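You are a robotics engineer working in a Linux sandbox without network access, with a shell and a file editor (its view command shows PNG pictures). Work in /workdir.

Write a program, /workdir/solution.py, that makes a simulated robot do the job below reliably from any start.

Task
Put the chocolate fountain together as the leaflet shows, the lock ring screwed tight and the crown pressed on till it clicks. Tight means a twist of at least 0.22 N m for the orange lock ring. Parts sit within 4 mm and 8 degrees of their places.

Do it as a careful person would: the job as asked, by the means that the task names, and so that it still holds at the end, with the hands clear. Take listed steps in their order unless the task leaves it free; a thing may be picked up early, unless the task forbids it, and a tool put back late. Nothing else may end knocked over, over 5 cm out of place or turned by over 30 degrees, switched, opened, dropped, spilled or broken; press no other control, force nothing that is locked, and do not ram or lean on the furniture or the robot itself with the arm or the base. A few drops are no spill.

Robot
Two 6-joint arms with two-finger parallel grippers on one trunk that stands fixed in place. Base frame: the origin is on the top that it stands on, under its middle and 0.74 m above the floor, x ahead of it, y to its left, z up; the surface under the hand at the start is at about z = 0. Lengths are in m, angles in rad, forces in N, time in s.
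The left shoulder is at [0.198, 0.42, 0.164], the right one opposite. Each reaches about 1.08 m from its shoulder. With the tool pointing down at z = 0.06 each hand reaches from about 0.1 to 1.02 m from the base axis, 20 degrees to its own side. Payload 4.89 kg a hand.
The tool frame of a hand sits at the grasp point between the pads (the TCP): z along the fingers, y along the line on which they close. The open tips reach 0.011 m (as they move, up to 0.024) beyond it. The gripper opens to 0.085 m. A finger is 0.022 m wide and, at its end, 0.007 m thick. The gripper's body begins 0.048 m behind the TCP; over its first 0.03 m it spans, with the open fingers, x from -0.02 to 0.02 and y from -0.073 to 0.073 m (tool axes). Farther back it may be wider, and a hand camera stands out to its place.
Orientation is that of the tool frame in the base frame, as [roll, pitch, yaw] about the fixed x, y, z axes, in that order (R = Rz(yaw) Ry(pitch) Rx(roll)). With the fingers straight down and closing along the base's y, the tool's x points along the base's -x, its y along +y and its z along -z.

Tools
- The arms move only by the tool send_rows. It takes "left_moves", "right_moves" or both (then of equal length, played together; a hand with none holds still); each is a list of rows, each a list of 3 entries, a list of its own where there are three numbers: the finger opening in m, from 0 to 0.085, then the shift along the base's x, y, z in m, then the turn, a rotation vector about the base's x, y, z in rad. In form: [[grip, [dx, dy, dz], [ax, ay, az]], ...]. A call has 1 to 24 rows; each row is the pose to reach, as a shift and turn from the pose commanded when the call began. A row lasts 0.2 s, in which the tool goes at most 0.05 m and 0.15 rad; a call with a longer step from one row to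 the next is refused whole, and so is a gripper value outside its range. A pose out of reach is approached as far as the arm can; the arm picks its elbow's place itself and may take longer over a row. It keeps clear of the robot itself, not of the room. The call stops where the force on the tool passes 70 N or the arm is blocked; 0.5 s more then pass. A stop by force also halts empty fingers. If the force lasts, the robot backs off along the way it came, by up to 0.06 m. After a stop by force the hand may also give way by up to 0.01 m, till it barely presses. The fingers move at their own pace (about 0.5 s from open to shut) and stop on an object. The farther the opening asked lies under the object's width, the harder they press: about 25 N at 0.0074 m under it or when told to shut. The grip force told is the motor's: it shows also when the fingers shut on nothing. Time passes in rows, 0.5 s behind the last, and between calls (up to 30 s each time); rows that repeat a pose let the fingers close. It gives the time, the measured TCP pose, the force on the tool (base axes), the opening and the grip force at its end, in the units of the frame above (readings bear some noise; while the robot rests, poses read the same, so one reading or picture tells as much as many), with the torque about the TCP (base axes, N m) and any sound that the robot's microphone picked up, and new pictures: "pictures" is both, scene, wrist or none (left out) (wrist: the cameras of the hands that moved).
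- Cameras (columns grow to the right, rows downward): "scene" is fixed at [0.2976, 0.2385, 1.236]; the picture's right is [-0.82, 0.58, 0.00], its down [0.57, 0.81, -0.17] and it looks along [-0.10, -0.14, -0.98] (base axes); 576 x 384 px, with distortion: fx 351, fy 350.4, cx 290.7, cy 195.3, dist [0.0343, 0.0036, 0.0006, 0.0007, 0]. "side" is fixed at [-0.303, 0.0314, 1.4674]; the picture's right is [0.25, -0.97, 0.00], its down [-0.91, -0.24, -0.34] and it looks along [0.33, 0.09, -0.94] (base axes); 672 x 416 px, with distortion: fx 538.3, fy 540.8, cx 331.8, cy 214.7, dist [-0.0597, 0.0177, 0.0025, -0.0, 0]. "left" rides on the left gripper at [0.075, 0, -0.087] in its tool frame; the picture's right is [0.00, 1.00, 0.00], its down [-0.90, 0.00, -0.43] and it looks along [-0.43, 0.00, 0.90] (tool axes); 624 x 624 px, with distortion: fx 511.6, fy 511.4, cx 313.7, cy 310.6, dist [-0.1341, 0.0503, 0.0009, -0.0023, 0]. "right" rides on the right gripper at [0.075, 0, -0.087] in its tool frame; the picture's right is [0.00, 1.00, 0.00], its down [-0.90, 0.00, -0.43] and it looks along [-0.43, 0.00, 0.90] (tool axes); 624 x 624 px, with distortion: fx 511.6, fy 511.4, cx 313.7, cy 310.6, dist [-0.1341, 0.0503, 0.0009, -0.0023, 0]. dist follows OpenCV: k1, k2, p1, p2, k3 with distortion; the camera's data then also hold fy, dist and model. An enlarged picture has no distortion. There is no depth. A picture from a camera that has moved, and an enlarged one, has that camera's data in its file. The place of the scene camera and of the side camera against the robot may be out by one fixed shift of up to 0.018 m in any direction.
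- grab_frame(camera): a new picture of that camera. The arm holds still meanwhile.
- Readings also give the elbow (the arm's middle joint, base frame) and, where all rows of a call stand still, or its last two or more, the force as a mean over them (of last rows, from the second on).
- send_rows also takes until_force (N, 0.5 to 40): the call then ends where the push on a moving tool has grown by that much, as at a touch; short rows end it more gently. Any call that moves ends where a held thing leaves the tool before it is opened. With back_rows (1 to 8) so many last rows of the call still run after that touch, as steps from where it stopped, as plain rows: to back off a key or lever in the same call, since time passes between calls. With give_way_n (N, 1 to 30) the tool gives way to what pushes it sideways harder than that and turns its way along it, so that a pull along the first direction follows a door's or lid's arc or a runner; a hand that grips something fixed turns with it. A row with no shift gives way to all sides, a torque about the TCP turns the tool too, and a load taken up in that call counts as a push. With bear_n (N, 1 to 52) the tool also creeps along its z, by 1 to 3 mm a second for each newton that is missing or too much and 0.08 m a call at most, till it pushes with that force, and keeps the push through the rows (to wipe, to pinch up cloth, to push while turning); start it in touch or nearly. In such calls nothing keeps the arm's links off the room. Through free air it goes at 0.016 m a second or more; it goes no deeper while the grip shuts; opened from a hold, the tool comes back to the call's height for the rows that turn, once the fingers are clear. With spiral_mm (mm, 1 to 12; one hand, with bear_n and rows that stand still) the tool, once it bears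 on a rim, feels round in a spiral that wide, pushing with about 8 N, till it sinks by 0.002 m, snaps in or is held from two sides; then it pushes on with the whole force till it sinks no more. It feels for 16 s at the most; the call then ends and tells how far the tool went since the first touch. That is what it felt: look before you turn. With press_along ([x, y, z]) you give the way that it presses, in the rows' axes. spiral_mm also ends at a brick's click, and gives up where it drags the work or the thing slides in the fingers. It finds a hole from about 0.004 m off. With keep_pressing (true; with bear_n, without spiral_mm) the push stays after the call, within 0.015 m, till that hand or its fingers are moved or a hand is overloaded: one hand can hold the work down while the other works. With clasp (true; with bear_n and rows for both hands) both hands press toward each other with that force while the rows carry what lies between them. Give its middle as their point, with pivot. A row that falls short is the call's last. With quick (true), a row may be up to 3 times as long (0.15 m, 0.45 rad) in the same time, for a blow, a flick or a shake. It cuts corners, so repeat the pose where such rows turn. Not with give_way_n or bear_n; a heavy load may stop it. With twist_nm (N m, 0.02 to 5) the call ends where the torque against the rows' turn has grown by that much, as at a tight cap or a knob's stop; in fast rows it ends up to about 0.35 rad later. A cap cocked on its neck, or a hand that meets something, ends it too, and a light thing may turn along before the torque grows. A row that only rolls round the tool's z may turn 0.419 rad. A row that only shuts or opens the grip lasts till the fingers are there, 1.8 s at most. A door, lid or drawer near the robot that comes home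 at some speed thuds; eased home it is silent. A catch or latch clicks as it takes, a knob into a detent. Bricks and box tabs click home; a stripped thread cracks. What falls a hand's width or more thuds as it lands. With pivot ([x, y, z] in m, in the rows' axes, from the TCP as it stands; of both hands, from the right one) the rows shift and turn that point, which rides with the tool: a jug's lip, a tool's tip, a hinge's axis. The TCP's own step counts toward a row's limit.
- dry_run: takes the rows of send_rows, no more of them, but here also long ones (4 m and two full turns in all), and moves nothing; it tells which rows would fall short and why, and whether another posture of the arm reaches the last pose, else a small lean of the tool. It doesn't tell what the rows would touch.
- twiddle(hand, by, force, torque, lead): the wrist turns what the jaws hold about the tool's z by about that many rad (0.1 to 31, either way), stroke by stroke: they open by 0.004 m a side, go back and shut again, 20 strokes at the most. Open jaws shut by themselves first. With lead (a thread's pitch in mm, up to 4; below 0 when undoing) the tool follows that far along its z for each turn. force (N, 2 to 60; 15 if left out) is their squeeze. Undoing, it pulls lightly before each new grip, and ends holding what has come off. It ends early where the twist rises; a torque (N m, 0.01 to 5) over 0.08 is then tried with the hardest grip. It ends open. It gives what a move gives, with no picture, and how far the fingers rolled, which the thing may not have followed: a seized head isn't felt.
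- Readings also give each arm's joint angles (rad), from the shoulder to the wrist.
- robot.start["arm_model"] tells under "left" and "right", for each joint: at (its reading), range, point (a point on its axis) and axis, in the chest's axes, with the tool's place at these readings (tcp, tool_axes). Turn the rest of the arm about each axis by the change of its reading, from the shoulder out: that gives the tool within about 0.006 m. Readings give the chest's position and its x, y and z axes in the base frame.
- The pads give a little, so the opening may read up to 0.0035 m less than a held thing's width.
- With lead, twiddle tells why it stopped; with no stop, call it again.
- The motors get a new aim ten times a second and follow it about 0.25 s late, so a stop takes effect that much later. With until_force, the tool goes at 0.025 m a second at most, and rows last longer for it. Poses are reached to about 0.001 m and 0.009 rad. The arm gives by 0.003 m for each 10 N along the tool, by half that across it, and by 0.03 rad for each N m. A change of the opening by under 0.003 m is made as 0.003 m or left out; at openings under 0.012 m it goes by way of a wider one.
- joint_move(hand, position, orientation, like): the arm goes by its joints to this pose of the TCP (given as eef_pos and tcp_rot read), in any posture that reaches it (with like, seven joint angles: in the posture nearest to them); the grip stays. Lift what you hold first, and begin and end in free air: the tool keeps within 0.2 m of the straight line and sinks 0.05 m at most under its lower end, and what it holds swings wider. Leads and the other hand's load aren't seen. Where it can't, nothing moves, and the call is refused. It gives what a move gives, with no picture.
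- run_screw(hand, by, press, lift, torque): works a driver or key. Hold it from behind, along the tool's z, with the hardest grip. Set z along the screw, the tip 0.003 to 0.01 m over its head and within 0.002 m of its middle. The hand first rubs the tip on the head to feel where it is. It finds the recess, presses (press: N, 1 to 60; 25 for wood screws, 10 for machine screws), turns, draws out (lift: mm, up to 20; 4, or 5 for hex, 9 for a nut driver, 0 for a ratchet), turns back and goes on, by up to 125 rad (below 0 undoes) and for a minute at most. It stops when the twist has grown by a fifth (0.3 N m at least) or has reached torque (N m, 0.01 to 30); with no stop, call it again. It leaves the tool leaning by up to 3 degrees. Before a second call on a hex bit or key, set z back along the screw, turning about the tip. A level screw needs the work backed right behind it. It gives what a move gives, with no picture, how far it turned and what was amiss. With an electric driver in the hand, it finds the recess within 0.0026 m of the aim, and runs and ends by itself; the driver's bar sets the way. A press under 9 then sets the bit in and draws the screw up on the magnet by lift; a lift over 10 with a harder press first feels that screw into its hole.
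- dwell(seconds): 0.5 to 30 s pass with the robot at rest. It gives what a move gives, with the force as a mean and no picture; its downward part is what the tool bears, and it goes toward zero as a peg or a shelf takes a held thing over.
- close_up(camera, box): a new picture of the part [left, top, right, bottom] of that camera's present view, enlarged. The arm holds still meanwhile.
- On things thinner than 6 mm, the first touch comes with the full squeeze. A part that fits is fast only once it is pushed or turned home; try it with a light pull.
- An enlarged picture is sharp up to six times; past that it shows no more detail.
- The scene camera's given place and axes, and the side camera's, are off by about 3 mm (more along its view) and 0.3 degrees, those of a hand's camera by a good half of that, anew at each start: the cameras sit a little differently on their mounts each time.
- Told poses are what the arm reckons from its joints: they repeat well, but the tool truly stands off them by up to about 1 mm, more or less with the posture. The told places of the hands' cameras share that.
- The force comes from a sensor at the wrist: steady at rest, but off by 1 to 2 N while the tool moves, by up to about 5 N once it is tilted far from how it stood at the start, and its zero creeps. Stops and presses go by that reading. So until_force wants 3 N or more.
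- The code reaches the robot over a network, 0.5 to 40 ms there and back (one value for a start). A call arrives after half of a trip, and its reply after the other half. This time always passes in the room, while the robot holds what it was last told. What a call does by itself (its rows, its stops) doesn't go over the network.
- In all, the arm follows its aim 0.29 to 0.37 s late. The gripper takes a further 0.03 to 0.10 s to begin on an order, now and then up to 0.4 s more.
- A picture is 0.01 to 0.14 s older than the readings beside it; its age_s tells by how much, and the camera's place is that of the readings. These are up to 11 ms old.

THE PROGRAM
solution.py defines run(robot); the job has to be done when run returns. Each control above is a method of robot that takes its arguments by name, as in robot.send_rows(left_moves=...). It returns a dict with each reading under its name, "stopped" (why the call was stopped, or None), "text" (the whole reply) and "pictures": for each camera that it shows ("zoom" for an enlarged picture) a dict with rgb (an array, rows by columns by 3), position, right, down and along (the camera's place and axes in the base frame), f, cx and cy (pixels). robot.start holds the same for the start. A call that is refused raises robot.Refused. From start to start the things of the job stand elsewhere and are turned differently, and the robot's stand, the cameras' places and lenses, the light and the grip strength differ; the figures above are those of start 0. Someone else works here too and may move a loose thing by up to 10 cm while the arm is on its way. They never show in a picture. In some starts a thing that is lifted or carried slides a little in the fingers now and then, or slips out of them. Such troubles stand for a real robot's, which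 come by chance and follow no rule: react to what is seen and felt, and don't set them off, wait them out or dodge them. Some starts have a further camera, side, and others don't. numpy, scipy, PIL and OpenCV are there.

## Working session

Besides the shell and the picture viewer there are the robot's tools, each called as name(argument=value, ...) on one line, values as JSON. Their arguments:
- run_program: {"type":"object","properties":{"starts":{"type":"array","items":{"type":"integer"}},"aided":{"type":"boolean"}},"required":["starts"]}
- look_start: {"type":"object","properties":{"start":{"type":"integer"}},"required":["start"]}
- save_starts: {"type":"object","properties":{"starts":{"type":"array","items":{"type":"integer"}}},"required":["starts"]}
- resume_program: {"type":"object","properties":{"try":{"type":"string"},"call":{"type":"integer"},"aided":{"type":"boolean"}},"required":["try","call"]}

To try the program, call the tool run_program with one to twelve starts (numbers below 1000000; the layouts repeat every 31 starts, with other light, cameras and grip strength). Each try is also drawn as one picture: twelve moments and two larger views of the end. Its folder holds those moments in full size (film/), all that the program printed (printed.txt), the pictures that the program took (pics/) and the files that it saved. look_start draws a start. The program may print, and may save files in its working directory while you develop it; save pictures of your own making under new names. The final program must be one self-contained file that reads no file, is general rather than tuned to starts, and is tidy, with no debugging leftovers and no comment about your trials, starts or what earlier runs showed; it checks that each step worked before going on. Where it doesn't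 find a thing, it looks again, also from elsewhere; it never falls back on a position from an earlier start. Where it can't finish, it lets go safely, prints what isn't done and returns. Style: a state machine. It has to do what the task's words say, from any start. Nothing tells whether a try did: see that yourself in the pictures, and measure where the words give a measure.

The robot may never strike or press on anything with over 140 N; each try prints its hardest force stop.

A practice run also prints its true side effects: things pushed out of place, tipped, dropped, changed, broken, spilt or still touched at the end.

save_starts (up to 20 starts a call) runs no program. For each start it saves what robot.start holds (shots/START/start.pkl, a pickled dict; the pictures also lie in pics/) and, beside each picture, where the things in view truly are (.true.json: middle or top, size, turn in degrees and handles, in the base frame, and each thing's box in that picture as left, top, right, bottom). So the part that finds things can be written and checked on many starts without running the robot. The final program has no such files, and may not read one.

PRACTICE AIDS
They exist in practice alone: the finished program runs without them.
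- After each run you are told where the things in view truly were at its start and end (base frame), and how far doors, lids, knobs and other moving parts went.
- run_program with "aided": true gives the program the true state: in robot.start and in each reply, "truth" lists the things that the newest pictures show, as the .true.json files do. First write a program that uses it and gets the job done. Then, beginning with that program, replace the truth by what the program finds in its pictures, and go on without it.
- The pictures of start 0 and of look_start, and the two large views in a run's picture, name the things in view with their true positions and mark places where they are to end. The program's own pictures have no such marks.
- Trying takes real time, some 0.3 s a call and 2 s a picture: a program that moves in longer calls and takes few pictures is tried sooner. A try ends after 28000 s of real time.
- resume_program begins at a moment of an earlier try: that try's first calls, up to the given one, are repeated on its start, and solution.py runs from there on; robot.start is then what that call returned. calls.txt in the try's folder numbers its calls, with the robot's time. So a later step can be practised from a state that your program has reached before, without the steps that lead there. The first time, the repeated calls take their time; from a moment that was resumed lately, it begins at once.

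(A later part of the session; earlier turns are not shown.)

```bash
cd /workdir && cat src/55_search.py src/60_grips.py
```

```text
# ------------------------------------------------------------------------------------------- finding the parts

class Search:
    """Looks over the table with both hands' cameras for the parts whose places are not known."""

    LIKELY, SURE = 0.7, 1.12
    VIEWS = 10

    def __init__(self, shop):
        self.shop = shop
        self.offers = []        # (part, match) for what the views have shown so far
        self.ruled_out = []

    @property
    def missing(self):
        shop = self.shop
        return [part for part in LEAFLET_ORDER if part not in shop.places and part not in shop.fitted[1:]]

    def run(self, interest, views):
        """Take at least so many views of the interesting cells, and go on till nothing is missing."""
        table = self.shop.table
        table.searched[:] = False
        eyes = []
        while len(eyes) < self.VIEWS:
            view = self.shop.overlook(interest * np.where(table.searched, 0.02, 1.0), eyes)
            eyes.append(view.camera.p)
            self.shop.update_bounds()
            self.collect(view)
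            if len(eyes) >= views:
                self.shop.leaflet = self.shop.leaflet or table.find_leaflet()
                self.settle()
                if not self.missing:
                    return
        raise Setback("can't find the " + ", ".join(part.name for part in self.missing))

    def collect(self, view):
        table = self.shop.table
        cells = table.points[(length(table.points - view.camera.p) < SIGHT) & (table.work_area > 0)]
        for part in self.missing:
            matches = [match for floor in part.floors for match in view.scan(part, Pose(floor * UP), cells)[:3]]
            if part.solid.slender:
                matches += view.scan_lying(part, cells)[:2]
            if part in self.shop.fallen:
                tumbled = [match for rest in part.tumbles for match in view.scan(part, rest, cells)]
                matches += sorted(tumbled, key=lambda match: -match.merit)[:4]
            self.offers += [(part, view.locate_resting(part, match.pose)) for match in matches]

    def settle(self):
        """Take the best offers first. A doubtful one is checked from close by."""
        places = self.shop.places
        self.offers.sort(key=lambda offer: -offer[1].merit)
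        while self.offers and self.offers[0][1].merit > self.LIKELY:
            part, match = self.offers.pop(0)
            middle = part.solid.middle(match.pose)
            taken = any(length(flat(middle - other.solid.middle(pose))) < other.solid.radius + 0.5 * part.solid.radius
                        for other, pose in places.items())
            if part in places or taken or any(part is p and length(middle - m) < 0.008 for p, m in self.ruled_out):
                continue
            if match.merit < self.SURE or part in self.shop.fallen:
                match = self.check(part, match.pose)
            if match.merit > FOUND:
                places[part] = match.pose
            else:
                self.ruled_out.append((part, middle))

    def check(self, part, pose):
        """Match a part anew in a slanting view from close by."""
        middle = part.solid.middle(pose)
        points = middle + (part.solid.radius + 0.01) * circle(8)
        offers = []
        for arm in self.shop.arms:
            poses = [arm.gazing(middle, distance, yaw, slant) for yaw in np.arange(12) * np.pi / 6
                     for distance, slant in ((0.33, 0.45), (0.36, 0.25), (0.44, 0.4))]
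            poses = [tool for tool in poses if tool.p[2] > CLUTTER_HEIGHT + 0.04]
            shares = self.shop.visible_shares(arm, poses, points, np.ones(len(points)))
            offers += [(share - length(tool.p - middle) - 0.05 * arm.way_to(tool), arm, tool)
                       for share, tool in zip(shares, poses) if share > 0.5]
        view = self.shop.look_from_best(offers)
        others = [ORIGIN] + part.tumbles if part.tumbles and part in self.shop.fallen else []
        matches = [view.locate_resting(part, guess) for guess in [pose] + [rest.shifted(flat(middle)) for rest in others]]
        return max(matches, key=lambda match: match.merit)


# ---------------------------------------------------------------------------------------------- choosing grips

HOVER = 0.085               # a part is measured from this far above its grip
GAPS = (0.012, 0.006)       # the open fingers leave this much room on each side of a part; less where it is tight
YAWS = np.arange(24) * np.pi / 12


@dataclass
class Grip:
    """A way to hold a part: the tool's pose in the part's own axes, free to be turned about the part's axis."""
    part: Part
    tool: Pose
    width: float
    cost: float = 0.0
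    gap: float = GAPS[0]
    rest: Pose = ORIGIN         # how the part is put down

    @staticmethod
    def standing(part, tilt):
        """The pads' lower corner goes as low as it may. The part's axis crosses the tips' edge near that corner."""
        axes, side, tip = tool_axes(0.0, tilt), np.copysign(1.0, tilt), fingertip(part.grip_width)
        inset = min(PAD_HALF_WIDTH, 2.5 * MM / max(abs(np.sin(tilt)), 0.01))
        corner, crossing = (axes @ [side * (PAD_HALF_WIDTH - along), 0, tip] for along in (0, inset))
        grip = Grip(part, Pose(np.array([-crossing[0], 0, part.grip_low - corner[2]]), axes), part.grip_width)
        grip.cost = 2 * (tilt - (0.1 if part.solid.slender else -0.15)) ** 2 + 80 * grip.hold.shortfall()
        return grip

    @staticmethod
    def lying(part, tilt, middle):
        """The pads go down to just above the table, and touch the part round the height middle of its axis."""
        width = 2 * part.solid.widest(middle - PAD_HALF_WIDTH, middle + PAD_HALF_WIDTH)
        axes, side = tool_axes(0.0, tilt), np.copysign(1.0, tilt)
        pad = (square(1, 0.05)[:, [0, 2, 1]] * [PAD_HALF_WIDTH, 0, 0.018] + (fingertip(width) - 0.018) * UP) @ axes.T
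        depth = part.solid.lying(np.eye(3)[0]).outward(middle * UP)[2] - 2.5 * MM
        across = side * (depth - (side * pad[:, 0]).max())
        touching = pad[np.abs(pad[:, 0] + across) < MM]
        return Grip(part, Pose(np.array([across, 0, middle - touching[:, 2].mean()]), axes), width, (abs(tilt) - 0.9) ** 2)

    @staticmethod
    def overturned(tilt):
        """The pads take an upside-down crown by its collar, to lay it on its side."""
        collar = Grip.standing(replace(CROWN, grip_width=0.0316, grip_low=0.0135), tilt)
        return Grip(CROWN, CROWN.solid.upside_down.relate(collar.tool), collar.width, (tilt + 0.9) ** 2).laying()

    def laying(self):
        """The same grip, for putting the part down on its side."""
        rests = [self.part.solid.lying(side * np.eye(3)[0]) for side in (-1, 1)]
        return replace(self, rest=min(rests, key=lambda rest: rest.carry(self.tool).axis[2]))

    @property
    def hold(self):
        return Hold(self.part, self.tool.inverse, self.rest)

    @property
    def opening(self):
        return min(self.width + 2 * self.gap, FULL_OPENING)

    def tool_poses(self, place):
        """The tool poses of this grip on the part at a place. The fingers close level and come from above."""
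        if not place.lies:
            return [Pose(place.p, turn(yaw * place.axis) @ place.R).carry(self.tool) for yaw in YAWS]
        across = unit(np.cross(UP, place.axis))
        poses = [Pose(place.p, np.column_stack([np.cross(y, place.axis), y, place.axis])).carry(self.tool)
                 for y in (across, -across)]
        return [pose for pose in poses if pose.axis[2] < 0]


def grips_for(part, place):
    """The grips that lead on from a place: an overturned crown is laid on its side, all else is held upright."""
    if place.stands:
        return [Grip.standing(part, tilt) for tilt in np.radians([-42, -37, -28, -18, -9, 0, 9, 20, 30, 38])]
    if not place.lies:
        return [Grip.overturned(tilt) for tilt in np.radians([-60, -55, 42, 47])]
    if not part.solid.slender:
        return [Grip.standing(part, tilt) for tilt in np.radians([-52, -45, 38, 45])]
    middle = 0.073 if part is COLUMN else 0.141
    return [Grip.lying(part, tilt, middle) for tilt in np.radians([-80, -70, -60, -52, 38, 45, 52, 60])]


def grips_to_shift(part):
    """The grips with which a lying part is laid down elsewhere."""
    middles = part.solid.height * np.array([0.25, 0.5, 0.7] if part.solid.slender else [0.7])
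    return [Grip.lying(part, tilt, middle).laying()
            for tilt in np.radians([-110, -90, -70, 70, 90, 110]) for middle in middles]


def straight_up(height):
    return np.outer([0, 0.5, 1], height * UP)


@dataclass
class Plan:
    """Which arm takes a part with which grip, and where it takes it."""
    arm: Arm
    grip: Grip
    tool: Pose                  # the tool's pose when it takes the part
    put: Pose                   # and when it puts it down
    spot: np.ndarray = None     # a place on the table, if the part can't go to the fountain in one move


class Chooser:
    """Finds the plan that brings a part to the fountain with the most room to spare."""

    def __init__(self, shop, part):
        self.shop, self.part = shop, part

    @staticmethod
    def cramp(planner, poses, shifts):
        """For each tool pose a cost for the lack of room at these shifts from it; infinite if it won't do."""
        spare = np.min([planner.clearance_of([pose.shifted(shift) for pose in poses]) for shift in shifts], axis=0)
        return np.where(spare > 0, np.clip(1 - spare / 0.025, 0, 1) ** 2, np.inf)

    def clutter(self, grip, poses, place):
        """A cost for bringing the hand low over things that are none of the fountain's parts."""
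        hand = hand_spheres(grip.opening)
        centres = np.array([pose.outward(hand[:, :3]) for pose in poses])
        strange = ~self.shop.table.at(self.shop.table.bare, centres)
        for part, pose in {**self.shop.places, self.part: place}.items():
            foot, top = flat(pose.p), flat(pose.outward(part.solid.height * UP))
            strange &= segment_distance(centres * [1, 1, 0], foot[None], top[None])[..., 0] > part.solid.radius + 0.015
        return (strange * np.clip(0.11 - centres[..., 2] + hand[:, 3], 0, None)).sum(axis=1) * 8

    def lift(self, place):
        """The shifts that lift the part from its place: out of a hole, off the fountain, or from under the mast."""
        part = self.part
        height = max(HOVER, part.mouth + 0.02 - place.p[2]) if self.shop.on_fountain(place) else HOVER
        first = 0.035 * (place.axis if place.stands else UP)
        away = flat(place.p) - [min(place.p[0], 0.05), 0, 0]
        aside = flat(first) + unit(away) * max(part.solid.radius + 0.055 - length(away), 0.0)
        return [first, 0.04 * UP + aside, height * UP + aside]

    def take_costs(self, arm, grip, place):
        """Tool poses that take the part from a place, and their costs."""
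        poses = grip.tool_poses(place)
        handled = [self.part, BASE] if self.shop.on_fountain(place) else [self.part]
        empty, loaded = (self.shop.planner(arm, handled, hold, opening, other_parked=True)
                         for hold, opening in ((None, grip.opening), (grip.hold, grip.width)))
        cramp = np.maximum(self.cramp(empty, poses, straight_up(HOVER)),
                           self.cramp(loaded, poses, self.lift(place)[1:]))
        return poses, cramp + self.clutter(grip, poses, place)

    def put_costs(self, arm, hold, spot=None):
        """Tool poses that put the part on the fountain, or on a spot of the table, and their costs."""
        part = self.part
        foot = spot if spot is not None else self.shop.places[BASE].p + (part.seat + hold.shortfall()) * UP
        poses = [hold.tool_for(foot, yaw) for yaw in YAWS]
        rise = max(part.mouth + 0.02 - foot[2], HOVER) if spot is None else HOVER
        shop, handled = (self.shop.foreseen(part, done=True), [BASE]) if spot is None else (self.shop, [part])
        planner = shop.planner(arm, handled, hold, part.grip_width + 2 * GAPS[0], other_parked=True)
        return poses, self.cramp(planner, poses, straight_up(rise))

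    def takings(self, place, grips=None):
        """(arm, grip, tool poses, costs) for each grip with which an arm can take the part from a place."""
        takings = []
        for arm in self.shop.arms:
            for wide in grips or grips_for(self.part, place):
                for grip in (wide, replace(wide, gap=GAPS[1], cost=wide.cost + 0.5)):
                    poses, costs = self.take_costs(arm, grip, place)
                    if np.isfinite(costs).any():
                        takings.append((arm, grip, poses, costs))
                        break
        return takings

    def options(self, takings, spot, from_here):
        """Plans for all ways on to the fountain or to a spot, the best first."""
        options = []
        for arm, grip, takes, take_costs in takings:
            puts, put_costs = self.put_costs(arm, grip.hold, spot)
            before, after = (np.nan_to_num(arm.kinematics.solve_poses(poses)) for poses in (takes, puts))
            costs = take_costs[:, None] + put_costs + 0.06 * np.abs(before[:, None] - after).sum(axis=2)
            costs += 0.03 * np.abs(before - arm.joints).sum(axis=1)[:, None] + grip.cost + 0.2 * (not arm.calibrated)
            barred = self.shop.planner(arm, [self.part]).barred
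            costs[barred(before[:, None], after) | from_here & barred(arm.joints, after)] = np.inf
            options += [(row.min(), Plan(arm, grip, take, puts[row.argmin()], spot))
                        for take, row in zip(takes, costs) if row.min() < np.inf]
        return [plan for _, plan in sorted(options, key=lambda option: option[0])]

    def plans(self, takings, spot=None, from_here=True):
        """Good plans for which the arm has a way from the part to the goal, and from where it is to the part."""
        options = self.options(takings, spot, from_here)
        for plan in options[:4] + options[4::max(len(options) // 8, 1)]:
            arm, grip = plan.arm, plan.grip
            rise = HOVER if spot is not None else self.part.mouth + 0.02 - plan.put.carry(grip.hold.pose).p[2]
            lift = self.lift(plan.tool.carry(grip.hold.pose))[-1]
            over_part, lifted, over_goal = arm.kinematics.solve_poses(
                [plan.tool.raised(HOVER), plan.tool.shifted(lift), plan.put.raised(rise)])
            there = self.shop.planner(arm, opening=grip.opening, other_parked=True)
            onward = self.shop.planner(arm, [self.part], grip.hold, grip.width, other_parked=True)
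            if onward.route(lifted, over_goal) is not None and (
                    not from_here or there.route(arm.joints, over_part) is not None):
                yield plan

    def free_spots(self, radius):
        """Bare places on the table with more than this radius of room, the most central first."""
        table = self.shop.table
        spots = table.points[::5, ::5][table.work_area[::5, ::5] > 0.5]
        spots = spots[table.at(table.bare, spots[:, None] + (radius + 0.015) * square(1, 0.4)).all(axis=1)]
        posts = self.shop.posts([self.part])
        room = (length(spots[:, None, :2] - posts[:, :2]) - posts[:, 2]).min(axis=1) - radius
        order = np.argsort(length(spots - [0.35, 0.05, 0]) - 2 * np.minimum(room, 0.08))
        return spots[order][room[order] > 0.025]

    def ready(self, place):
        """Can the part go to the fountain from a place as it rests there? All but the auger have to stand."""
        return place.stands or self.part is AUGER

    def direct(self, from_here=True):
        """A plan that takes the part straight to the fountain, or None."""
        place = self.shop.places[self.part]
        for _ in self.shop.berthings() if self.ready(place) else ():
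            for plan in self.plans(self.takings(place), None, from_here):
                return plan
        return None

    def goes_on_from(self, place):
        """Can the part be brought to the fountain from a place, or at least be stood up if it lies there?"""
        return any(self.plans(self.takings(place), None if self.ready(place) else flat(place.p), from_here=False))

    def to_spot(self, grips, radius):
        """A plan that takes the part with one of the grips to a spot from where it can go on at its turn, or None."""
        later = Chooser(self.shop.foreseen(self.part), self.part)
        for _ in self.shop.berthings():
            takings = self.takings(self.shop.places[self.part], grips)
            for spot in self.free_spots(radius)[:20] if takings else ():
                for plan in islice(self.plans(takings, spot), 1):
                    if later.goes_on_from(plan.put.carry(plan.grip.hold.pose)):
                        return plan
        return None

    def by_way_of_spot(self):
        """A plan that stands the part on a better spot, or else shifts it there as it lies; or None."""
        part, place = self.part, self.shop.places[self.part]
        plan = None if part is AUGER else self.to_spot(grips_for(part, place), part.solid.radius)
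        if plan is None and place.lies:
            plan = self.to_spot(grips_to_shift(part), max(part.solid.radius, part.solid.height / 2))
        return plan


def next_plan(shop):
    """The plan for the part whose turn it is. Before the fountain grows, parts that it would cut off are moved."""
    for part in LEAFLET_ORDER[2:] if shop.fitted == [BASE] else ():
        if part in shop.places and not Chooser(shop.foreseen(part), part).direct(from_here=False):
            plan = Chooser(shop, part).by_way_of_spot()
            if plan:
                return plan
    chooser = Chooser(shop, LEAFLET_ORDER[len(shop.fitted)])
    plan = chooser.direct() or chooser.by_way_of_spot()
    if plan is None:
        del shop.places[chooser.part]
        raise Setback("no arm can bring it to the fountain from where it was seen")
    return plan
```

```bash
cd /workdir && cat src/70_measure.py src/80_assembly.py
```

```text
# --------------------------------------------------------------------------------------- measuring from close by

def views_all_round(shop, arm, middle, least_distance):
    """Up to four views of a point, from near and far, with the hand turned differently for each."""
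    poses = [arm.gazing(middle, least_distance + more, yaw, slant)
             for yaw in YAWS for more, slant in ((0.0, 0.35), (0.09, 0.2), (0.04, 0.65))]
    usable = np.flatnonzero(shop.visible_shares(arm, poses, middle + 0.04 * circle(8), np.ones(8)) > 0.7)
    usable = usable[np.argsort(arm.kinematics.solve_poses(poses)[usable, 5])]
    for count, sector in enumerate(np.array_split(usable, 4)):
        ranks = np.abs(np.arange(len(sector)) - len(sector) / 2) + len(sector) * (sector % 3 != count % 2)
        path = next(filter(None, (shop.path(arm, poses[i]) for i in sector[np.argsort(ranks)][:3])), None)
        if path:
            arm.move(path)
            yield shop.look(arm)


def calibrate(shop, arm):
    """Find how the camera truly sits on its hand, from views of the fountain with the hand turned all round.

    The unknown errors are those of the fountain's place, of the camera's place and of the camera's axes.
    """
    height, place = stacked(shop.fitted).solid.height, shop.places[BASE]
    middle = place.p + max(height - 0.06, 0.07) * UP
    expected = np.array([10, 10, 0.7, 1.5, 1.5, 1.5, 3, 3, 3]) * MM
    sightings = [(view.camera, match_fountain(shop, view, shop.fitted, 3 * MM * np.eye(3)))
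                 for view in views_all_round(shop, arm, middle, 0.19 + height - middle[2])]
    good = [(camera, match) for camera, match in sightings if match.merit > FOUND]
    if 2 * len(good) < len(sightings):
        if shop.fitted == [BASE]:
            del shop.places[BASE]
        raise Setback(f"the {arm.name} camera does not see the fountain")
    effects, misses = [np.diag(0.4 * MM / expected)], [np.zeros(9)]
    for camera, match in good:
        effects.append(np.hstack([np.eye(3), -camera.R, np.cross(middle - camera.p, camera.R.T).T]))
        misses.append(match.pose.p - flat(place.p))
    errors = np.linalg.lstsq(np.vstack(effects), np.concatenate(misses), rcond=None)[0]
    shop.places[BASE] = Pose(flat(place.p + errors[:3]))
    arm.mount = arm.mount.carry(Pose(errors[3:6], turn(errors[6:])))
    arm.calibrated = True


def measure_hold(arm):
    """Match the part in the hand in the last picture. It may have slid along the pads and turned between them."""
    part, pose, view = arm.hold.part, arm.held_pose, arm.view(arm.unshaded())
    x, y, z = arm.pose.R.T
    sideways = np.cross(y, pose.axis)
    by_its_rim = part is CROWN              # then it can also rock from side to side
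    pivot = part.solid.height if by_its_rim else pose.inward(arm.pose.outward(0.01 * UP))[2]
    shifts, turns = np.array([x, z, 0.15 * y]) * MM, np.array([0.015 * y, (0.1 if by_its_rim else 0.003) * sideways])

    def swung(pose, axis, most):
        hinge = pose.outward(pivot * UP)
        angles = np.arange(0, most, 1.2 * MM / max(part.solid.radius, part.solid.height))
        spins = [turn(angle * axis) for angle in np.r_[angles, -angles[1:]]]
        return [Pose(hinge + spin @ (pose.p - hinge), spin @ pose.R) for spin in spins]

    poses = swung(pose, sideways, 0.22) if by_its_rim else [pose]
    unmoved = view.locate(part.solid, part.colour, poses, 0.4 * shifts, 0.4 * turns, pivot, reach=0.7 * MM)
    poses = swung(unmoved.pose if by_its_rim else pose, y, 0.3)
    moved = view.locate(part.solid, part.colour, poses, 3 * shifts, 3 * turns, pivot, reach=0.01)
    return moved if moved.edges > unmoved.edges + (0.06 if moved.doubt < 0.8 * MM else 0.25) else unmoved


def match_fountain(shop, view, parts, shifts):
    """Match the fountain that these parts make. If it turns out to stand elsewhere, that is a setback."""
    fountain, place = stacked(parts), shop.places[BASE]
    match = view.locate(fountain.solid, fountain.colour, [place], shifts)
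    if match.edges < 0.55:
        elsewhere = view.locate(fountain.solid, fountain.colour, [place], shifts, reach=0.11)
        if elsewhere.edges > match.edges + 0.2 and elsewhere.merit > FOUND:
            match = elsewhere
    if match.edges > 0.5 and length(flat(match.pose.p - place.p)) > 0.012:
        shop.places[BASE] = Pose(flat(match.pose.p))
        raise Setback("the fountain has moved")
    return match


def sight_fountain(shop, view, parts):
    """Update the fountain's place from a view. Tells whether it showed well enough for that."""
    match = match_fountain(shop, view, parts, np.diag([2, 2, 0.3]) * MM)
    clear = match.edges > 0.55 and match.doubt < 0.8 * MM
    if clear:
        shop.places[BASE] = Pose(flat(match.pose.p))
    return clear


def measure_fitted(shop, view, part):
    """Match a part that is expected on the fountain: in its seat, leaning there, or hanging somewhere above it."""
    if not sight_fountain(shop, view, shop.fitted + [part]):
        sight_fountain(shop, view, shop.fitted)
    seat = shop.places[BASE].raised(part.seat)
    freedom = np.diag([0.4, 0.4, 2]) * MM, 0.015 * np.eye(3)[:2]
    rises = np.arange(0, part.mouth - part.seat + 0.004, 1.5 * MM)
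    guesses = [[seat.raised(rise) for rise in some] for some in np.array_split(rises, 6)]
    if part is AUGER:
        guesses.append([Pose.along(seat.p, UP + slope) for slope in square(0.12, 0.01) if length(slope) < 0.12])
    matches = [view.fit(part.solid, part.colour, seat.raised(rise), *freedom) for rise in (0, 0.003, 0.006)]
    matches += [view.locate(part.solid, part.colour, poses, *freedom, reach=1.5 * MM) for poses in guesses]
    return max(matches, key=lambda match: match.merit)


def side_views(shop, arm, part):
    """Slanting views of the part's seat, from up to three sides in turn."""
    middle = shop.places[BASE].p + (part.seat + 0.6 * part.solid.height) * UP
    points = np.vstack([middle + part.solid.radius * circle(8) + rise * part.solid.height * UP for rise in (-0.4, 0.4)])
    poses = [arm.gazing(middle, distance, yaw, slant) for yaw in YAWS for distance, slant in ((0.26, 0.8), (0.28, 0.55))]
    merits = shop.visible_shares(arm, poses, points, np.ones(len(points)))
    merits = np.where(merits > 0.5, merits + [0.5 * pose.axis[2] - 0.15 * arm.way_to(pose) for pose in poses], -np.inf)
    for _ in range(3):
        yield shop.look_from_best([(merit, arm, pose) for merit, pose in zip(merits, poses) if merit > -np.inf])
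        merits -= [length(pose.p - arm.pose.p) < 0.1 for pose in poses]


# ------------------------------------------------------------------------------------------- the state machine

THREAD_START = 0.083        # the lock ring's foot rests here before it is screwed down
THREAD_PITCH_MM = 3.0
TIGHT = (0.35, 0.28)        # N m, well over the twist that the task asks for; the second if the fingers slip


class Assembly:
    """The job. Each state is a method that does one step, checks it and returns the next state."""

    SETBACKS = 10           # so many are put up with for each part

    def __init__(self, robot):
        self.robot = robot
        self.shop = Workplace(robot)
        self.part, self.arm, self.plan = BASIN, self.shop.arms[0], None
        self.setbacks, self.jams = Counter(), Counter()
        self.last_seen = None               # the pose in which the part was seen or held last
        self.secured = False                # whether the part has been screwed tight or has clicked
        self.auger_lean = np.zeros(3)       # how far the top of the fitted auger stands off the axis

    def run(self):
        state = self.survey
        while state is not None:
            state = self.attempt(state)
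            if state is not None and self.setbacks[self.part] > self.SETBACKS:
                state = self.give_up()

    def attempt(self, state):
        try:
            return state()
        except (Setback, self.robot.Refused) as setback:
            self.note(setback)
            return self.recover

    def note(self, setback):
        print(f"{self.part.name}: {setback}")
        self.setbacks[self.part] += 1

    # Finding and taking a part

    def survey(self):
        self.shop.park_both()
        Search(self.shop).run(self.shop.table.work_area, views=4)
        return self.choose

    def choose(self):
        shop = self.shop
        if len(shop.fitted) == len(LEAFLET_ORDER):
            return self.finish
        self.part = LEAFLET_ORDER[len(shop.fitted)]
        if self.part not in shop.places or BASE not in shop.places:
            return self.survey
        self.plan = next_plan(shop)
        self.part = self.plan.grip.part
        self.take_over(self.plan.arm)
        return self.approach

    def take_over(self, arm):
        self.shop.park(self.shop.other(arm))
        self.arm = arm
        if not arm.calibrated:
            calibrate(self.shop, arm)

    def approach(self):
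        """Go over the part and measure where it is now."""
        self.arm.grip = self.plan.grip.opening
        self.shop.travel(self.arm, [self.plan.tool.raised(HOVER)])
        self.measure_part(tolerance=0.014)
        return self.reach

    def measure_part(self, tolerance):
        """Look at the part below the hand and aim the grip anew."""
        shop, part, plan = self.shop, self.part, self.plan
        before = self.last_seen = shop.places.pop(part)
        view = shop.look(self.arm)
        match = measure_fitted(shop, view, part) if shop.on_fountain(before) else view.locate_resting(part, before)
        if not match.confirms:
            raise Setback("it is not where it was")
        shop.places[part] = match.pose
        aim = plan.tool
        plan.tool = min(plan.grip.tool_poses(match.pose), key=lambda tool: length(rotvec_of(tool.R @ aim.R.T)))
        if length(plan.tool.p - aim.p) > tolerance:
            raise Setback("it has moved")

    def reach(self):
        """Lower the open fingers round the part, and see that it is still there."""
        arm, plan = self.arm, self.plan
        arm.move([plan.tool.raised(0.06), plan.tool.raised(0.032)], 0.5)
        if arm.feel(plan.tool, 0.025, 5):
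            raise Setback("the fingers touched something on their way down")
        self.measure_part(tolerance=0.004)
        return self.grasp

    def grasp(self):
        shop, arm, part, plan = self.shop, self.arm, self.part, self.plan
        arm.set_grip(0.0)
        if abs(arm.opening - plan.grip.width) > 0.004:
            raise Setback(f"the fingers shut to {arm.opening / MM:.0f} mm")
        place = self.last_seen = shop.places.pop(part)
        meant = plan.grip.hold.pose
        missed = arm.pose.inward(plan.tool.outward(meant.p)) - meant.p
        arm.hold = replace(plan.grip.hold, pose=meant.shifted([1, 0, 1] * missed))
        way_up = [arm.pose.shifted(shift) for shift in Chooser(shop, part).lift(place)]
        arm.move(way_up[:1], 0.2)
        arm.move(way_up[1:], 0.5)
        return self.carry if plan.spot is None else self.set_down

    def check_hold(self):
        arm = self.arm
        match = measure_hold(arm)
        if match.edges < 0.4 or not arm.grips(self.plan.grip.width):
            raise Setback("it can't be made out in the hand")
        arm.hold.pose = arm.pose.relate(match.pose)

    def let_go(self, top):
        """Open the fingers and rise till they are clear above a height."""
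        arm = self.arm
        arm.set_grip(self.plan.grip.opening)
        arm.hold = None
        arm.move([arm.pose.raised(max(0.06, top + 0.05 - arm.pose.p[2]))], 0.4)

    def set_down(self):
        """Put the part on a free spot, to take it anew from there."""
        shop, arm, part, spot = self.shop, self.arm, self.part, self.plan.spot
        poses, costs = Chooser(shop, part).put_costs(arm, arm.hold, spot)
        planned = np.array([length(rotvec_of(pose.R @ self.plan.put.R.T)) < 0.13 for pose in poses])
        shop.travel(arm, [pose.raised(HOVER) for pose in arm.handiest(poses, costs - 2 * planned)])
        shop.look(arm)
        self.check_hold()
        high, near, down = (arm.hold.tool_for(spot + height * UP, arm.yaw) for height in (0.04, 0.008, -0.003))
        arm.move([high], 0.4)
        if not arm.feel(near, 0.02, 5):
            arm.feel(down, 0.006, 3)
        shop.places[part] = Pose(flat(arm.held_pose.p)) if arm.held_pose.stands else arm.held_pose
        self.let_go(part.solid.height)
        return self.choose

    # Fitting it

    def carry(self):
        """Bring the part over the fountain, to where the camera sees most of the fountain past it."""
        shop, arm, part = self.shop, self.arm, self.part
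        poses, costs = Chooser(shop, part).put_costs(arm, arm.hold)
        rise = part.mouth + 0.02 - part.seat - arm.hold.shortfall()
        solid, place = stacked(shop.fitted).solid, shop.places[BASE]
        for pose in arm.handiest(poses, costs)[:8]:
            above = pose.raised(rise)
            points = place.outward(solid.outline(place.inward(above.carry(arm.mount).p), 16)[0])
            ahead = np.cross(pose.R[:, 1], UP)
            stands = [above.shifted(way * ahead + side * pose.R[:, 1] + lift * UP)
                      for way in np.arange(-0.1, 0.125, 0.01) for side in (0, -0.04, 0.04) for lift in (0, 0.03)]
            shares = shop.visible_shares(arm, stands, points, np.exp((points[:, 2] - solid.height) / 0.04))
            merits = shares + (shares > 0) - [2 * length(stand.p - above.p) for stand in stands]
            path = shop.path(arm, stands[merits.argmax()])
            if path:
                arm.move(path)
                return self.align
        raise Setback("there is no way to the fountain")

    def align(self):
        """Measure both the part in the hand and the fountain in one picture, so that its errors cancel."""
        view = self.shop.look(self.arm)
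        self.check_hold()
        sight_fountain(self.shop, view, self.shop.fitted)
        return self.insert

    def insert(self):
        """Lower the part along the fountain's axis till it sits."""
        shop, arm, part = self.shop, self.arm, self.part
        yaw, axis = arm.yaw, shop.places[BASE].p
        seat = (THREAD_START if part is RING else part.seat) + arm.hold.shortfall()
        entry = axis + self.auger_lean * (part is COLUMN)

        def at(height, over):
            return arm.hold.tool_for(over + height * UP, yaw)

        arm.move([at(max(arm.held_pose.p[2], part.mouth + 0.012), entry), at(part.mouth + 0.008, entry)], 0.3)
        arm.sounds = ""
        way = [at(part.mouth - 0.012, entry), at(part.mouth - 0.04, axis)] if part is COLUMN else []
        stuck = any(arm.feel(pose, 0.02, 5) for pose in way + [at(seat + 0.005, axis)])
        slack = {RING: 0.004, CROWN: 0.006}.get(part, 0.009)
        if stuck and self.jams[part] and arm.held_pose.p[2] > seat + slack:
            arm.stand(3, bear_n=8, spiral_mm=4, press_along=[0, 0, -1])
            axis = flat(arm.held_pose.p)
            stuck = arm.held_pose.p[2] > seat + 0.006 and arm.feel(at(seat + 0.005, axis), 0.02, 5)
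        if not stuck:
            arm.feel(at(seat - (3 if part is CROWN else 1.2) * MM, axis), 0.006, 12 if part is CROWN else 4)
        short = arm.held_pose.p[2] - seat
        if short > slack:
            self.jams[part] += 1
            raise Setback(f"it stuck {short / MM:.0f} mm above its seat")
        self.secured = part is CROWN and "snap" in arm.sounds
        self.last_seen = arm.held_pose
        self.let_go(max(part.mouth, seat + part.solid.height))
        return self.inspect

    def upright_over_fountain(self, height, opening):
        """Bring a hand that points straight down over the fountain: the one with more room to turn there."""
        shop = self.shop
        poses = [Pose(shop.places[BASE].p + height * UP, tool_axes(yaw)) for yaw in YAWS]
        shop.choose_berths()
        room = {}
        for arm in shop.arms:
            planner = shop.planner(arm, [BASE], opening=opening, other_parked=True)
            joints = arm.kinematics.solve_poses(poses)
            room[arm] = np.where(planner.barred(arm.joints, joints), -1.0, np.minimum(planner.clearance(joints), 0.01))
        self.take_over(max(shop.arms, key=lambda arm: np.maximum(room[arm], -0.03).mean() + 0.002 * (arm is self.arm)))
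        arm = self.arm
        arm.grip = opening
        wrist = np.abs(arm.kinematics.solve_poses(poses)[:, 5])
        shop.travel(arm, [poses[i].raised(0.06) for i in np.argsort(wrist) if room[arm][i] > 0])

    def turn_ring(self, way, torque):
        """Screw the lock ring down (way 1) or up (way -1). Tells why the turning ended."""
        shop = self.shop
        grip = Grip.standing(RING, 0.0)
        self.upright_over_fountain(THREAD_START + grip.tool.p[2], grip.opening)
        arm = self.arm
        ring = measure_fitted(shop, shop.look(arm), RING)
        if not ring.confirms:
            raise Setback("it is not on the neck")
        tool = Pose(shop.places[BASE].p + (ring.pose.p[2] + grip.tool.p[2]) * UP, tool_axes(arm.yaw))
        arm.move([tool.raised(0.02)], 0.4)
        if arm.feel(tool, 0.02, 6):
            raise Setback("the fingers touched something on their way down")
        arm.reply = self.robot.twiddle(hand=arm.name, by=20 * way, force=25, torque=torque, lead=THREAD_PITCH_MM * way)
        stopped = arm.reply["stopped"] or "no stop was felt"
        self.let_go(RING.mouth)
        return stopped

    def tighten(self):
        stopped = self.turn_ring(1, TIGHT[self.jams["thread"] > 1])
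        self.secured = "rose to the torque asked for" in stopped
        if not self.secured:
            self.jams["thread"] += 1
            raise Setback(f"it is not tight: {stopped}")
        return self.inspect

    def loosen(self):
        """Back off a ring that has gone tight above its seat, to start it anew."""
        self.note("it is tight above its seat")
        self.turn_ring(-1, 2 * TIGHT[0])
        self.secured = False
        return self.inspect

    def press(self):
        """Push the crown home with the fingertips on its rim."""
        opening = 2 * (CROWN.solid.radius - 4.5 * MM)
        height = CROWN.seat + CROWN.solid.height + fingertip(opening)
        self.upright_over_fountain(height, opening)
        arm = self.arm
        sight_fountain(self.shop, self.shop.look(arm), LEAFLET_ORDER)
        tool = Pose(self.shop.places[BASE].p + height * UP, tool_axes(arm.yaw))
        arm.move([tool.raised(0.015)], 0.3)
        pushed_home = arm.feel(tool.raised(-0.02), 0.008, 35)
        arm.move([tool.raised(0.06)], 0.4)
        self.secured = "snap" in arm.sounds or pushed_home
        if not self.secured:
            raise Setback("it was not under the fingertips")
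        return self.inspect

    def inspect(self):
        """See from the side whether the part sits in its place."""
        shop, part = self.shop, self.part
        astray = None
        for view in side_views(shop, self.arm, part):
            match = measure_fitted(shop, view, part)
            if not match.confirms:
                continue
            rise = match.pose.p[2] - part.seat
            if part is RING and not self.secured and match.pose.p[2] < THREAD_START + 0.003:
                return self.tighten
            if part is CROWN and not self.secured and match.pose.lean < 0.2:
                return self.press
            if abs(rise) < 0.0035 and match.pose.lean < (0.125 if part is AUGER else 0.08):
                print(f"{part.name}: fitted, {rise / MM:+.1f} mm and {np.degrees(match.pose.lean):.1f} degrees off its seat")
                if part is AUGER:
                    self.auger_lean = flat(match.pose.axis) * part.solid.height
                shop.fitted.append(part)
                self.secured, self.last_seen = False, None
                return self.choose
            astray = match.pose
        if astray is None:
            self.note("it is not on the fountain")
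            return self.search
        if part is RING and self.secured:
            return self.loosen
        shop.places[part], self.secured = astray, False
        raise Setback("it does not sit in its place")

    # Setbacks and endings

    def search(self):
        """Look for a part that is missing, first round where it was last."""
        table = self.shop.table
        near = length(table.points - flat(self.last_seen.p)) < 0.14 + self.part.solid.radius
        Search(self.shop).run(near + 0.02 * table.work_area, views=1)
        return self.choose

    def recover(self):
        """Get the hand clear after a setback, and pick the job up again."""
        shop, arm, part = self.shop, self.arm, self.part
        if arm.hold is not None and arm.grips(self.plan.grip.width):
            arm.move([arm.pose.raised(max(part.mouth + 0.02 - arm.held_pose.p[2], 0.01))], 0.3)
            return self.carry if self.plan.spot is None else self.set_down
        if arm.hold is not None:
            self.last_seen, arm.hold = arm.held_pose, None
            shop.fallen.add(part)
        if self.plan is not None:
            arm.set_grip(max(arm.grip, self.plan.grip.opening))
        if arm.pose.p[2] < 0.3:
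            arm.move([arm.pose.raised(HOVER)], 0.4)
        if part in shop.places or BASE not in shop.places or self.last_seen is None:
            return self.choose
        return self.inspect if length(flat(self.last_seen.p - shop.places[BASE].p)) < 0.11 else self.search

    def finish(self):
        shop = self.shop
        whole = any(sight_fountain(shop, view, shop.fitted) for view in side_views(shop, self.arm, MEDIUM_TIER))
        shop.park_both()
        print("The fountain is put together." if whole else "All parts are on, but the fountain does not look as it should.")

    def give_up(self):
        """Put down what is held, get the hands clear, and tell what is not done."""
        for step in (self.recover, self.put_back, self.put_down_here, self.shop.park_both):
            self.attempt(step)
        left = [part.name for part in LEAFLET_ORDER if part not in self.shop.fitted]
        print("Not done: " + (", ".join(left) or "the last look at the fountain"))

    def put_back(self):
        if self.arm.hold is not None:
            origin, spots = self.last_seen, Chooser(self.shop, self.part).free_spots(self.part.solid.radius)
            stood_loose = origin.stands and not self.shop.on_fountain(origin)
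            self.plan.spot = origin.p if stood_loose or not len(spots) else spots[0]
            self.set_down()

    def put_down_here(self):
        arm = self.arm
        if arm.hold is not None:
            arm.feel(arm.pose.raised(-arm.held_pose.p[2]), 0.02, 4)
            self.let_go(arm.held_pose.p[2] + self.part.solid.height)


def run(robot):
    Assembly(robot).run()
```

```bash
cd /workdir; cat dev.py dev_log.py; ls; ls runs 2>/dev/null | tail -30
```

```text
"""dev helpers: load the sources"""
import glob,pickle,sys,time,os
def load(upto="99"):
    g=sys._getframe(1).f_globals
    for f in sorted(glob.glob('/workdir/src/*.py')):
        if os.path.basename(f)[:2]<=upto: exec(compile(open(f).read(),f,'exec'),g)
NAMES={'fountain base':'base','fountain basin':'basin','orange lock ring':'lock ring','white auger':'auger','fountain column':'column','large tier':'large tier','medium tier':'medium tier','small tier':'small tier','purple crown':'crown'}


# ======== dev hooks
import time as _time, pickle as _pickle, traceback as _tb
np.set_printoptions(suppress=True)
_LOG = open('log.txt', 'w')
def _log(*a): print(*a, file=_LOG, flush=True)
_print = print
def print(*a, **k):
    _print(*a, **k)
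    if not k: _log('PRINT', *a)
_NAMES={'fountain base':'base','fountain basin':'basin','orange lock ring':'lock ring','white auger':'auger','fountain column':'column','large tier':'large tier','medium tier':'medium tier','small tier':'small tier','purple crown':'crown'}
class Logged:
    def __init__(s, robot):
        s._r = robot; s.start = robot.start; s.Refused = robot.Refused; s.n = 0; s.truth = {}; s.t = 0
    def __getattr__(s, name):
        f = getattr(s._r, name)
        def call(**kw):
            o = f(**kw); s.n += 1; s.t = o.get('time', s.t)
            h = kw.get('hand') or ('left' if 'left_moves' in kw else 'right')
            rows = kw.get(h + '_moves')
            odd = {k: v for k, v in o.items() if k not in ('text', 'pictures', 'truth', 'time', 'stopped') and not k.startswith(('left_', 'right_', 'chest', 'stopped')) and 'joints allow' not in k and 'hardest press' not in k}
            opts = {k: v for k, v in kw.items() if not k.endswith('_moves')}
            line = f"  {s.n} t={o.get('time')} {'' if rows else name} {h[0]}{len(rows) if rows else ''} {[round(rows[-1][0]*1000), [round(x*1000,1) for x in rows[-1][1]]] if rows else ''} {opts or ''}"
            if h + '_eef_pos' in o:
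                line += f" -> {[round(x*1000,1) for x in o[h+'_eef_pos']]} {o[h+'_tcp_rot']} F{o[h+'_ft_force']} M{o[h+'_moment']} w{o[h+'_grip_width']} g{o[h+'_grip_force']}"
            _log(line.replace(', ', ','), str(o.get('stopped') or '')[:110], odd or '')
            if any('lean' in k or 'ram' in k for k in odd): _print('!!', s.n, odd)
            if any('reach' in k or 'short' in k or 'lean' in k for k in odd): _log('   !!', s.n, odd, o.get(h + '_joint angles'))
            if o.get('truth') and o.get('pictures'): s.truth = {_NAMES.get(t['name'], t['name']): t for t in o['truth']}
            return o
        return call
_R = [None]; _FITS = []
def _wrap_state(name):
    f = getattr(Assembly, name)
    def g(self):
        c0 = _time.process_time()
        extra = ''
        if name == 'approach': extra = f"{self.plan.arm.name} tilt {np.degrees(np.arctan2(self.plan.grip.tool.axis[0], -self.plan.grip.tool.axis[2])):.0f} gap {self.plan.grip.gap} at {self.plan.tool.p.round(3)} spot {self.plan.spot}"
        _log(f'== {name} {self.part.name} t={_R[0].t} call={_R[0].n} cpu={c0:.0f}', extra)
        return f(self)
    g.__name__ = name
    setattr(Assembly, name, g)
for _n in 'survey choose approach reach grasp set_down carry align insert tighten press inspect recover finish give_up search loosen'.split():
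    if hasattr(Assembly, _n): _wrap_state(_n)
def _logfit(who, self, solid, colour, m, ref):
    name = next((p.name for p in LEAFLET_ORDER if p.solid is solid), 'fountain')
    mid = m.pose.outward(solid.height / 2 * UP); t = _R[0].truth.get('base' if name == 'fountain' else name)
    err = '' if t is None else f"true_err {(((m.pose.p if name == 'fountain' else mid) - np.array(t['centre']) * [1, 1, name != 'fountain']) * 1000).round(1)} tilt {t['tilt']}"
    _log(f"   fit#{len(_FITS)} {who} {name} e={m.edges:.2f} c={m.colour:.2f} d={m.doubt * 1000:.2f} p={(m.pose.p * 1000).round(1)} moved={((m.pose.p - ref.p) * 1000).round(1)} lean={np.degrees(m.pose.lean):.1f}", err)
    _FITS.append(dict(who=who, name=name, profiles=solid.profiles, colour=colour, pose=(m.pose.p, m.pose.R), first=(ref.p, ref.R), camera=(self.camera.p, self.camera.R),
        lens=dict(f=self.lens.focal[0], fy=self.lens.focal[1], cx=self.lens.centre[0], cy=self.lens.centre[1], dist=self.lens.distortion),
        jpg=cv2.imencode('.jpg', self.rgb, [cv2.IMWRITE_JPEG_QUALITY, 97])[1], clear=np.packbits(self.clear), truth=t, call=_R[0].n))
    return m
_lr = View.locate_resting
def _lr2(self, part, pose):
    import sys
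    m = _lr(self, part, pose)
    if 'collect' in (sys._getframe(1).f_code.co_name, sys._getframe(2).f_code.co_name): return m
    return _logfit('locate_resting', self, part.solid, part.colour, m, pose)
View.locate_resting = _lr2
_mh = measure_hold
def measure_hold(arm): return _logfit('measure_hold', arm.view(arm.unshaded()), arm.hold.part.solid, arm.hold.part.colour, _mh(arm), arm.held_pose)
_mf = measure_fitted
def measure_fitted(shop, view, part):
    ref = shop.places[BASE].raised(part.seat); return _logfit('measure_fitted', view, part.solid, part.colour, _mf(shop, view, part), ref)
_mfo = match_fountain
def match_fountain(shop, view, parts, shifts):
    ref = shop.places[BASE]; f = stacked(parts); return _logfit('match_fountain', view, f.solid, f.colour, _mfo(shop, view, parts, shifts), ref)
_run_search = Search.run
def _run_search2(self, *a, **k):
    try: _run_search(self, *a, **k)
    finally: _log('   places', {p.name: (q.p * 1000).round().astype(int).tolist() for p, q in self.shop.places.items()}, 'leaflet', self.shop.leaflet and (self.shop.leaflet.p.round(2), self.shop.leaflet.R[:2, 0].round(2)), 'bounds', self.shop.bounds.round(2).tolist())
Search.run = _run_search2
_cal = calibrate
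def calibrate(shop, arm):
    m0 = arm.mount; _cal(shop, arm); d = m0.relate(arm.mount)
    _log('   calibrated', arm.name, (d.p * 1000).round(2), (rotvec_of(d.R) * 1000).round(1), (arm.mount.p * 1000).round(1), 'base', (shop.places[BASE].p * 1000).round(1))
_run = run
def run(robot):
    _R[0] = Logged(robot)
    try: _run(_R[0])
    except Exception: _log(_tb.format_exc()); raise
    finally:
        _log(f'== end t={_R[0].t} calls={_R[0].n} cpu={_time.process_time():.0f}'); _pickle.dump(_FITS, open('fits.pkl', 'wb'))
__pycache__
allT.pkl
build.sh
data
det.pkl
dev.py
dev_drop.py
dev_fault.py
dev_flag.py
dev_log.py
dev_noise.py
dev_probe.py
dev_probe2.py
dev_survey.py
dev_views.py
ed.py
edges.py
ex1.py
ex2.py
ex3.py
ex4.py
ex5.py
ex6.py
fake.py
kin0.py
l2.sh
lay0.png
lay1.png
layouts.py
lg.sh
m.png
m2.png
meas.py
mont.py
pics
plan_m.txt
pr.sh
runs
shots
show.py
show_truth.py
snap
solution.py
src
start0
stats.py
t_aug.py
t_bundle.py
t_c.py
t_det.py
t_detplot.py
t_fake.py
t_fit.py
t_g.py
t_hold.py
t_house.py
t_lean.py
t_m2.py
t_mast.py
t_plan.py
t_prof.py
t_reach.py
xlib.py
020_start26
020_start29
021_start15
022_start124
022_start135
022_start140
022_start141
022_start151
022_start154
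022_start163
022_start166
022_start171
022_start172
022_start185
022_start26
023_start1
023_start2
023_start3
023_start4
023_start5
023_start6
024_start1
024_start2
024_start3
024_start4
024_start5
024_start6
024_start7
024_start9
025_start1
```

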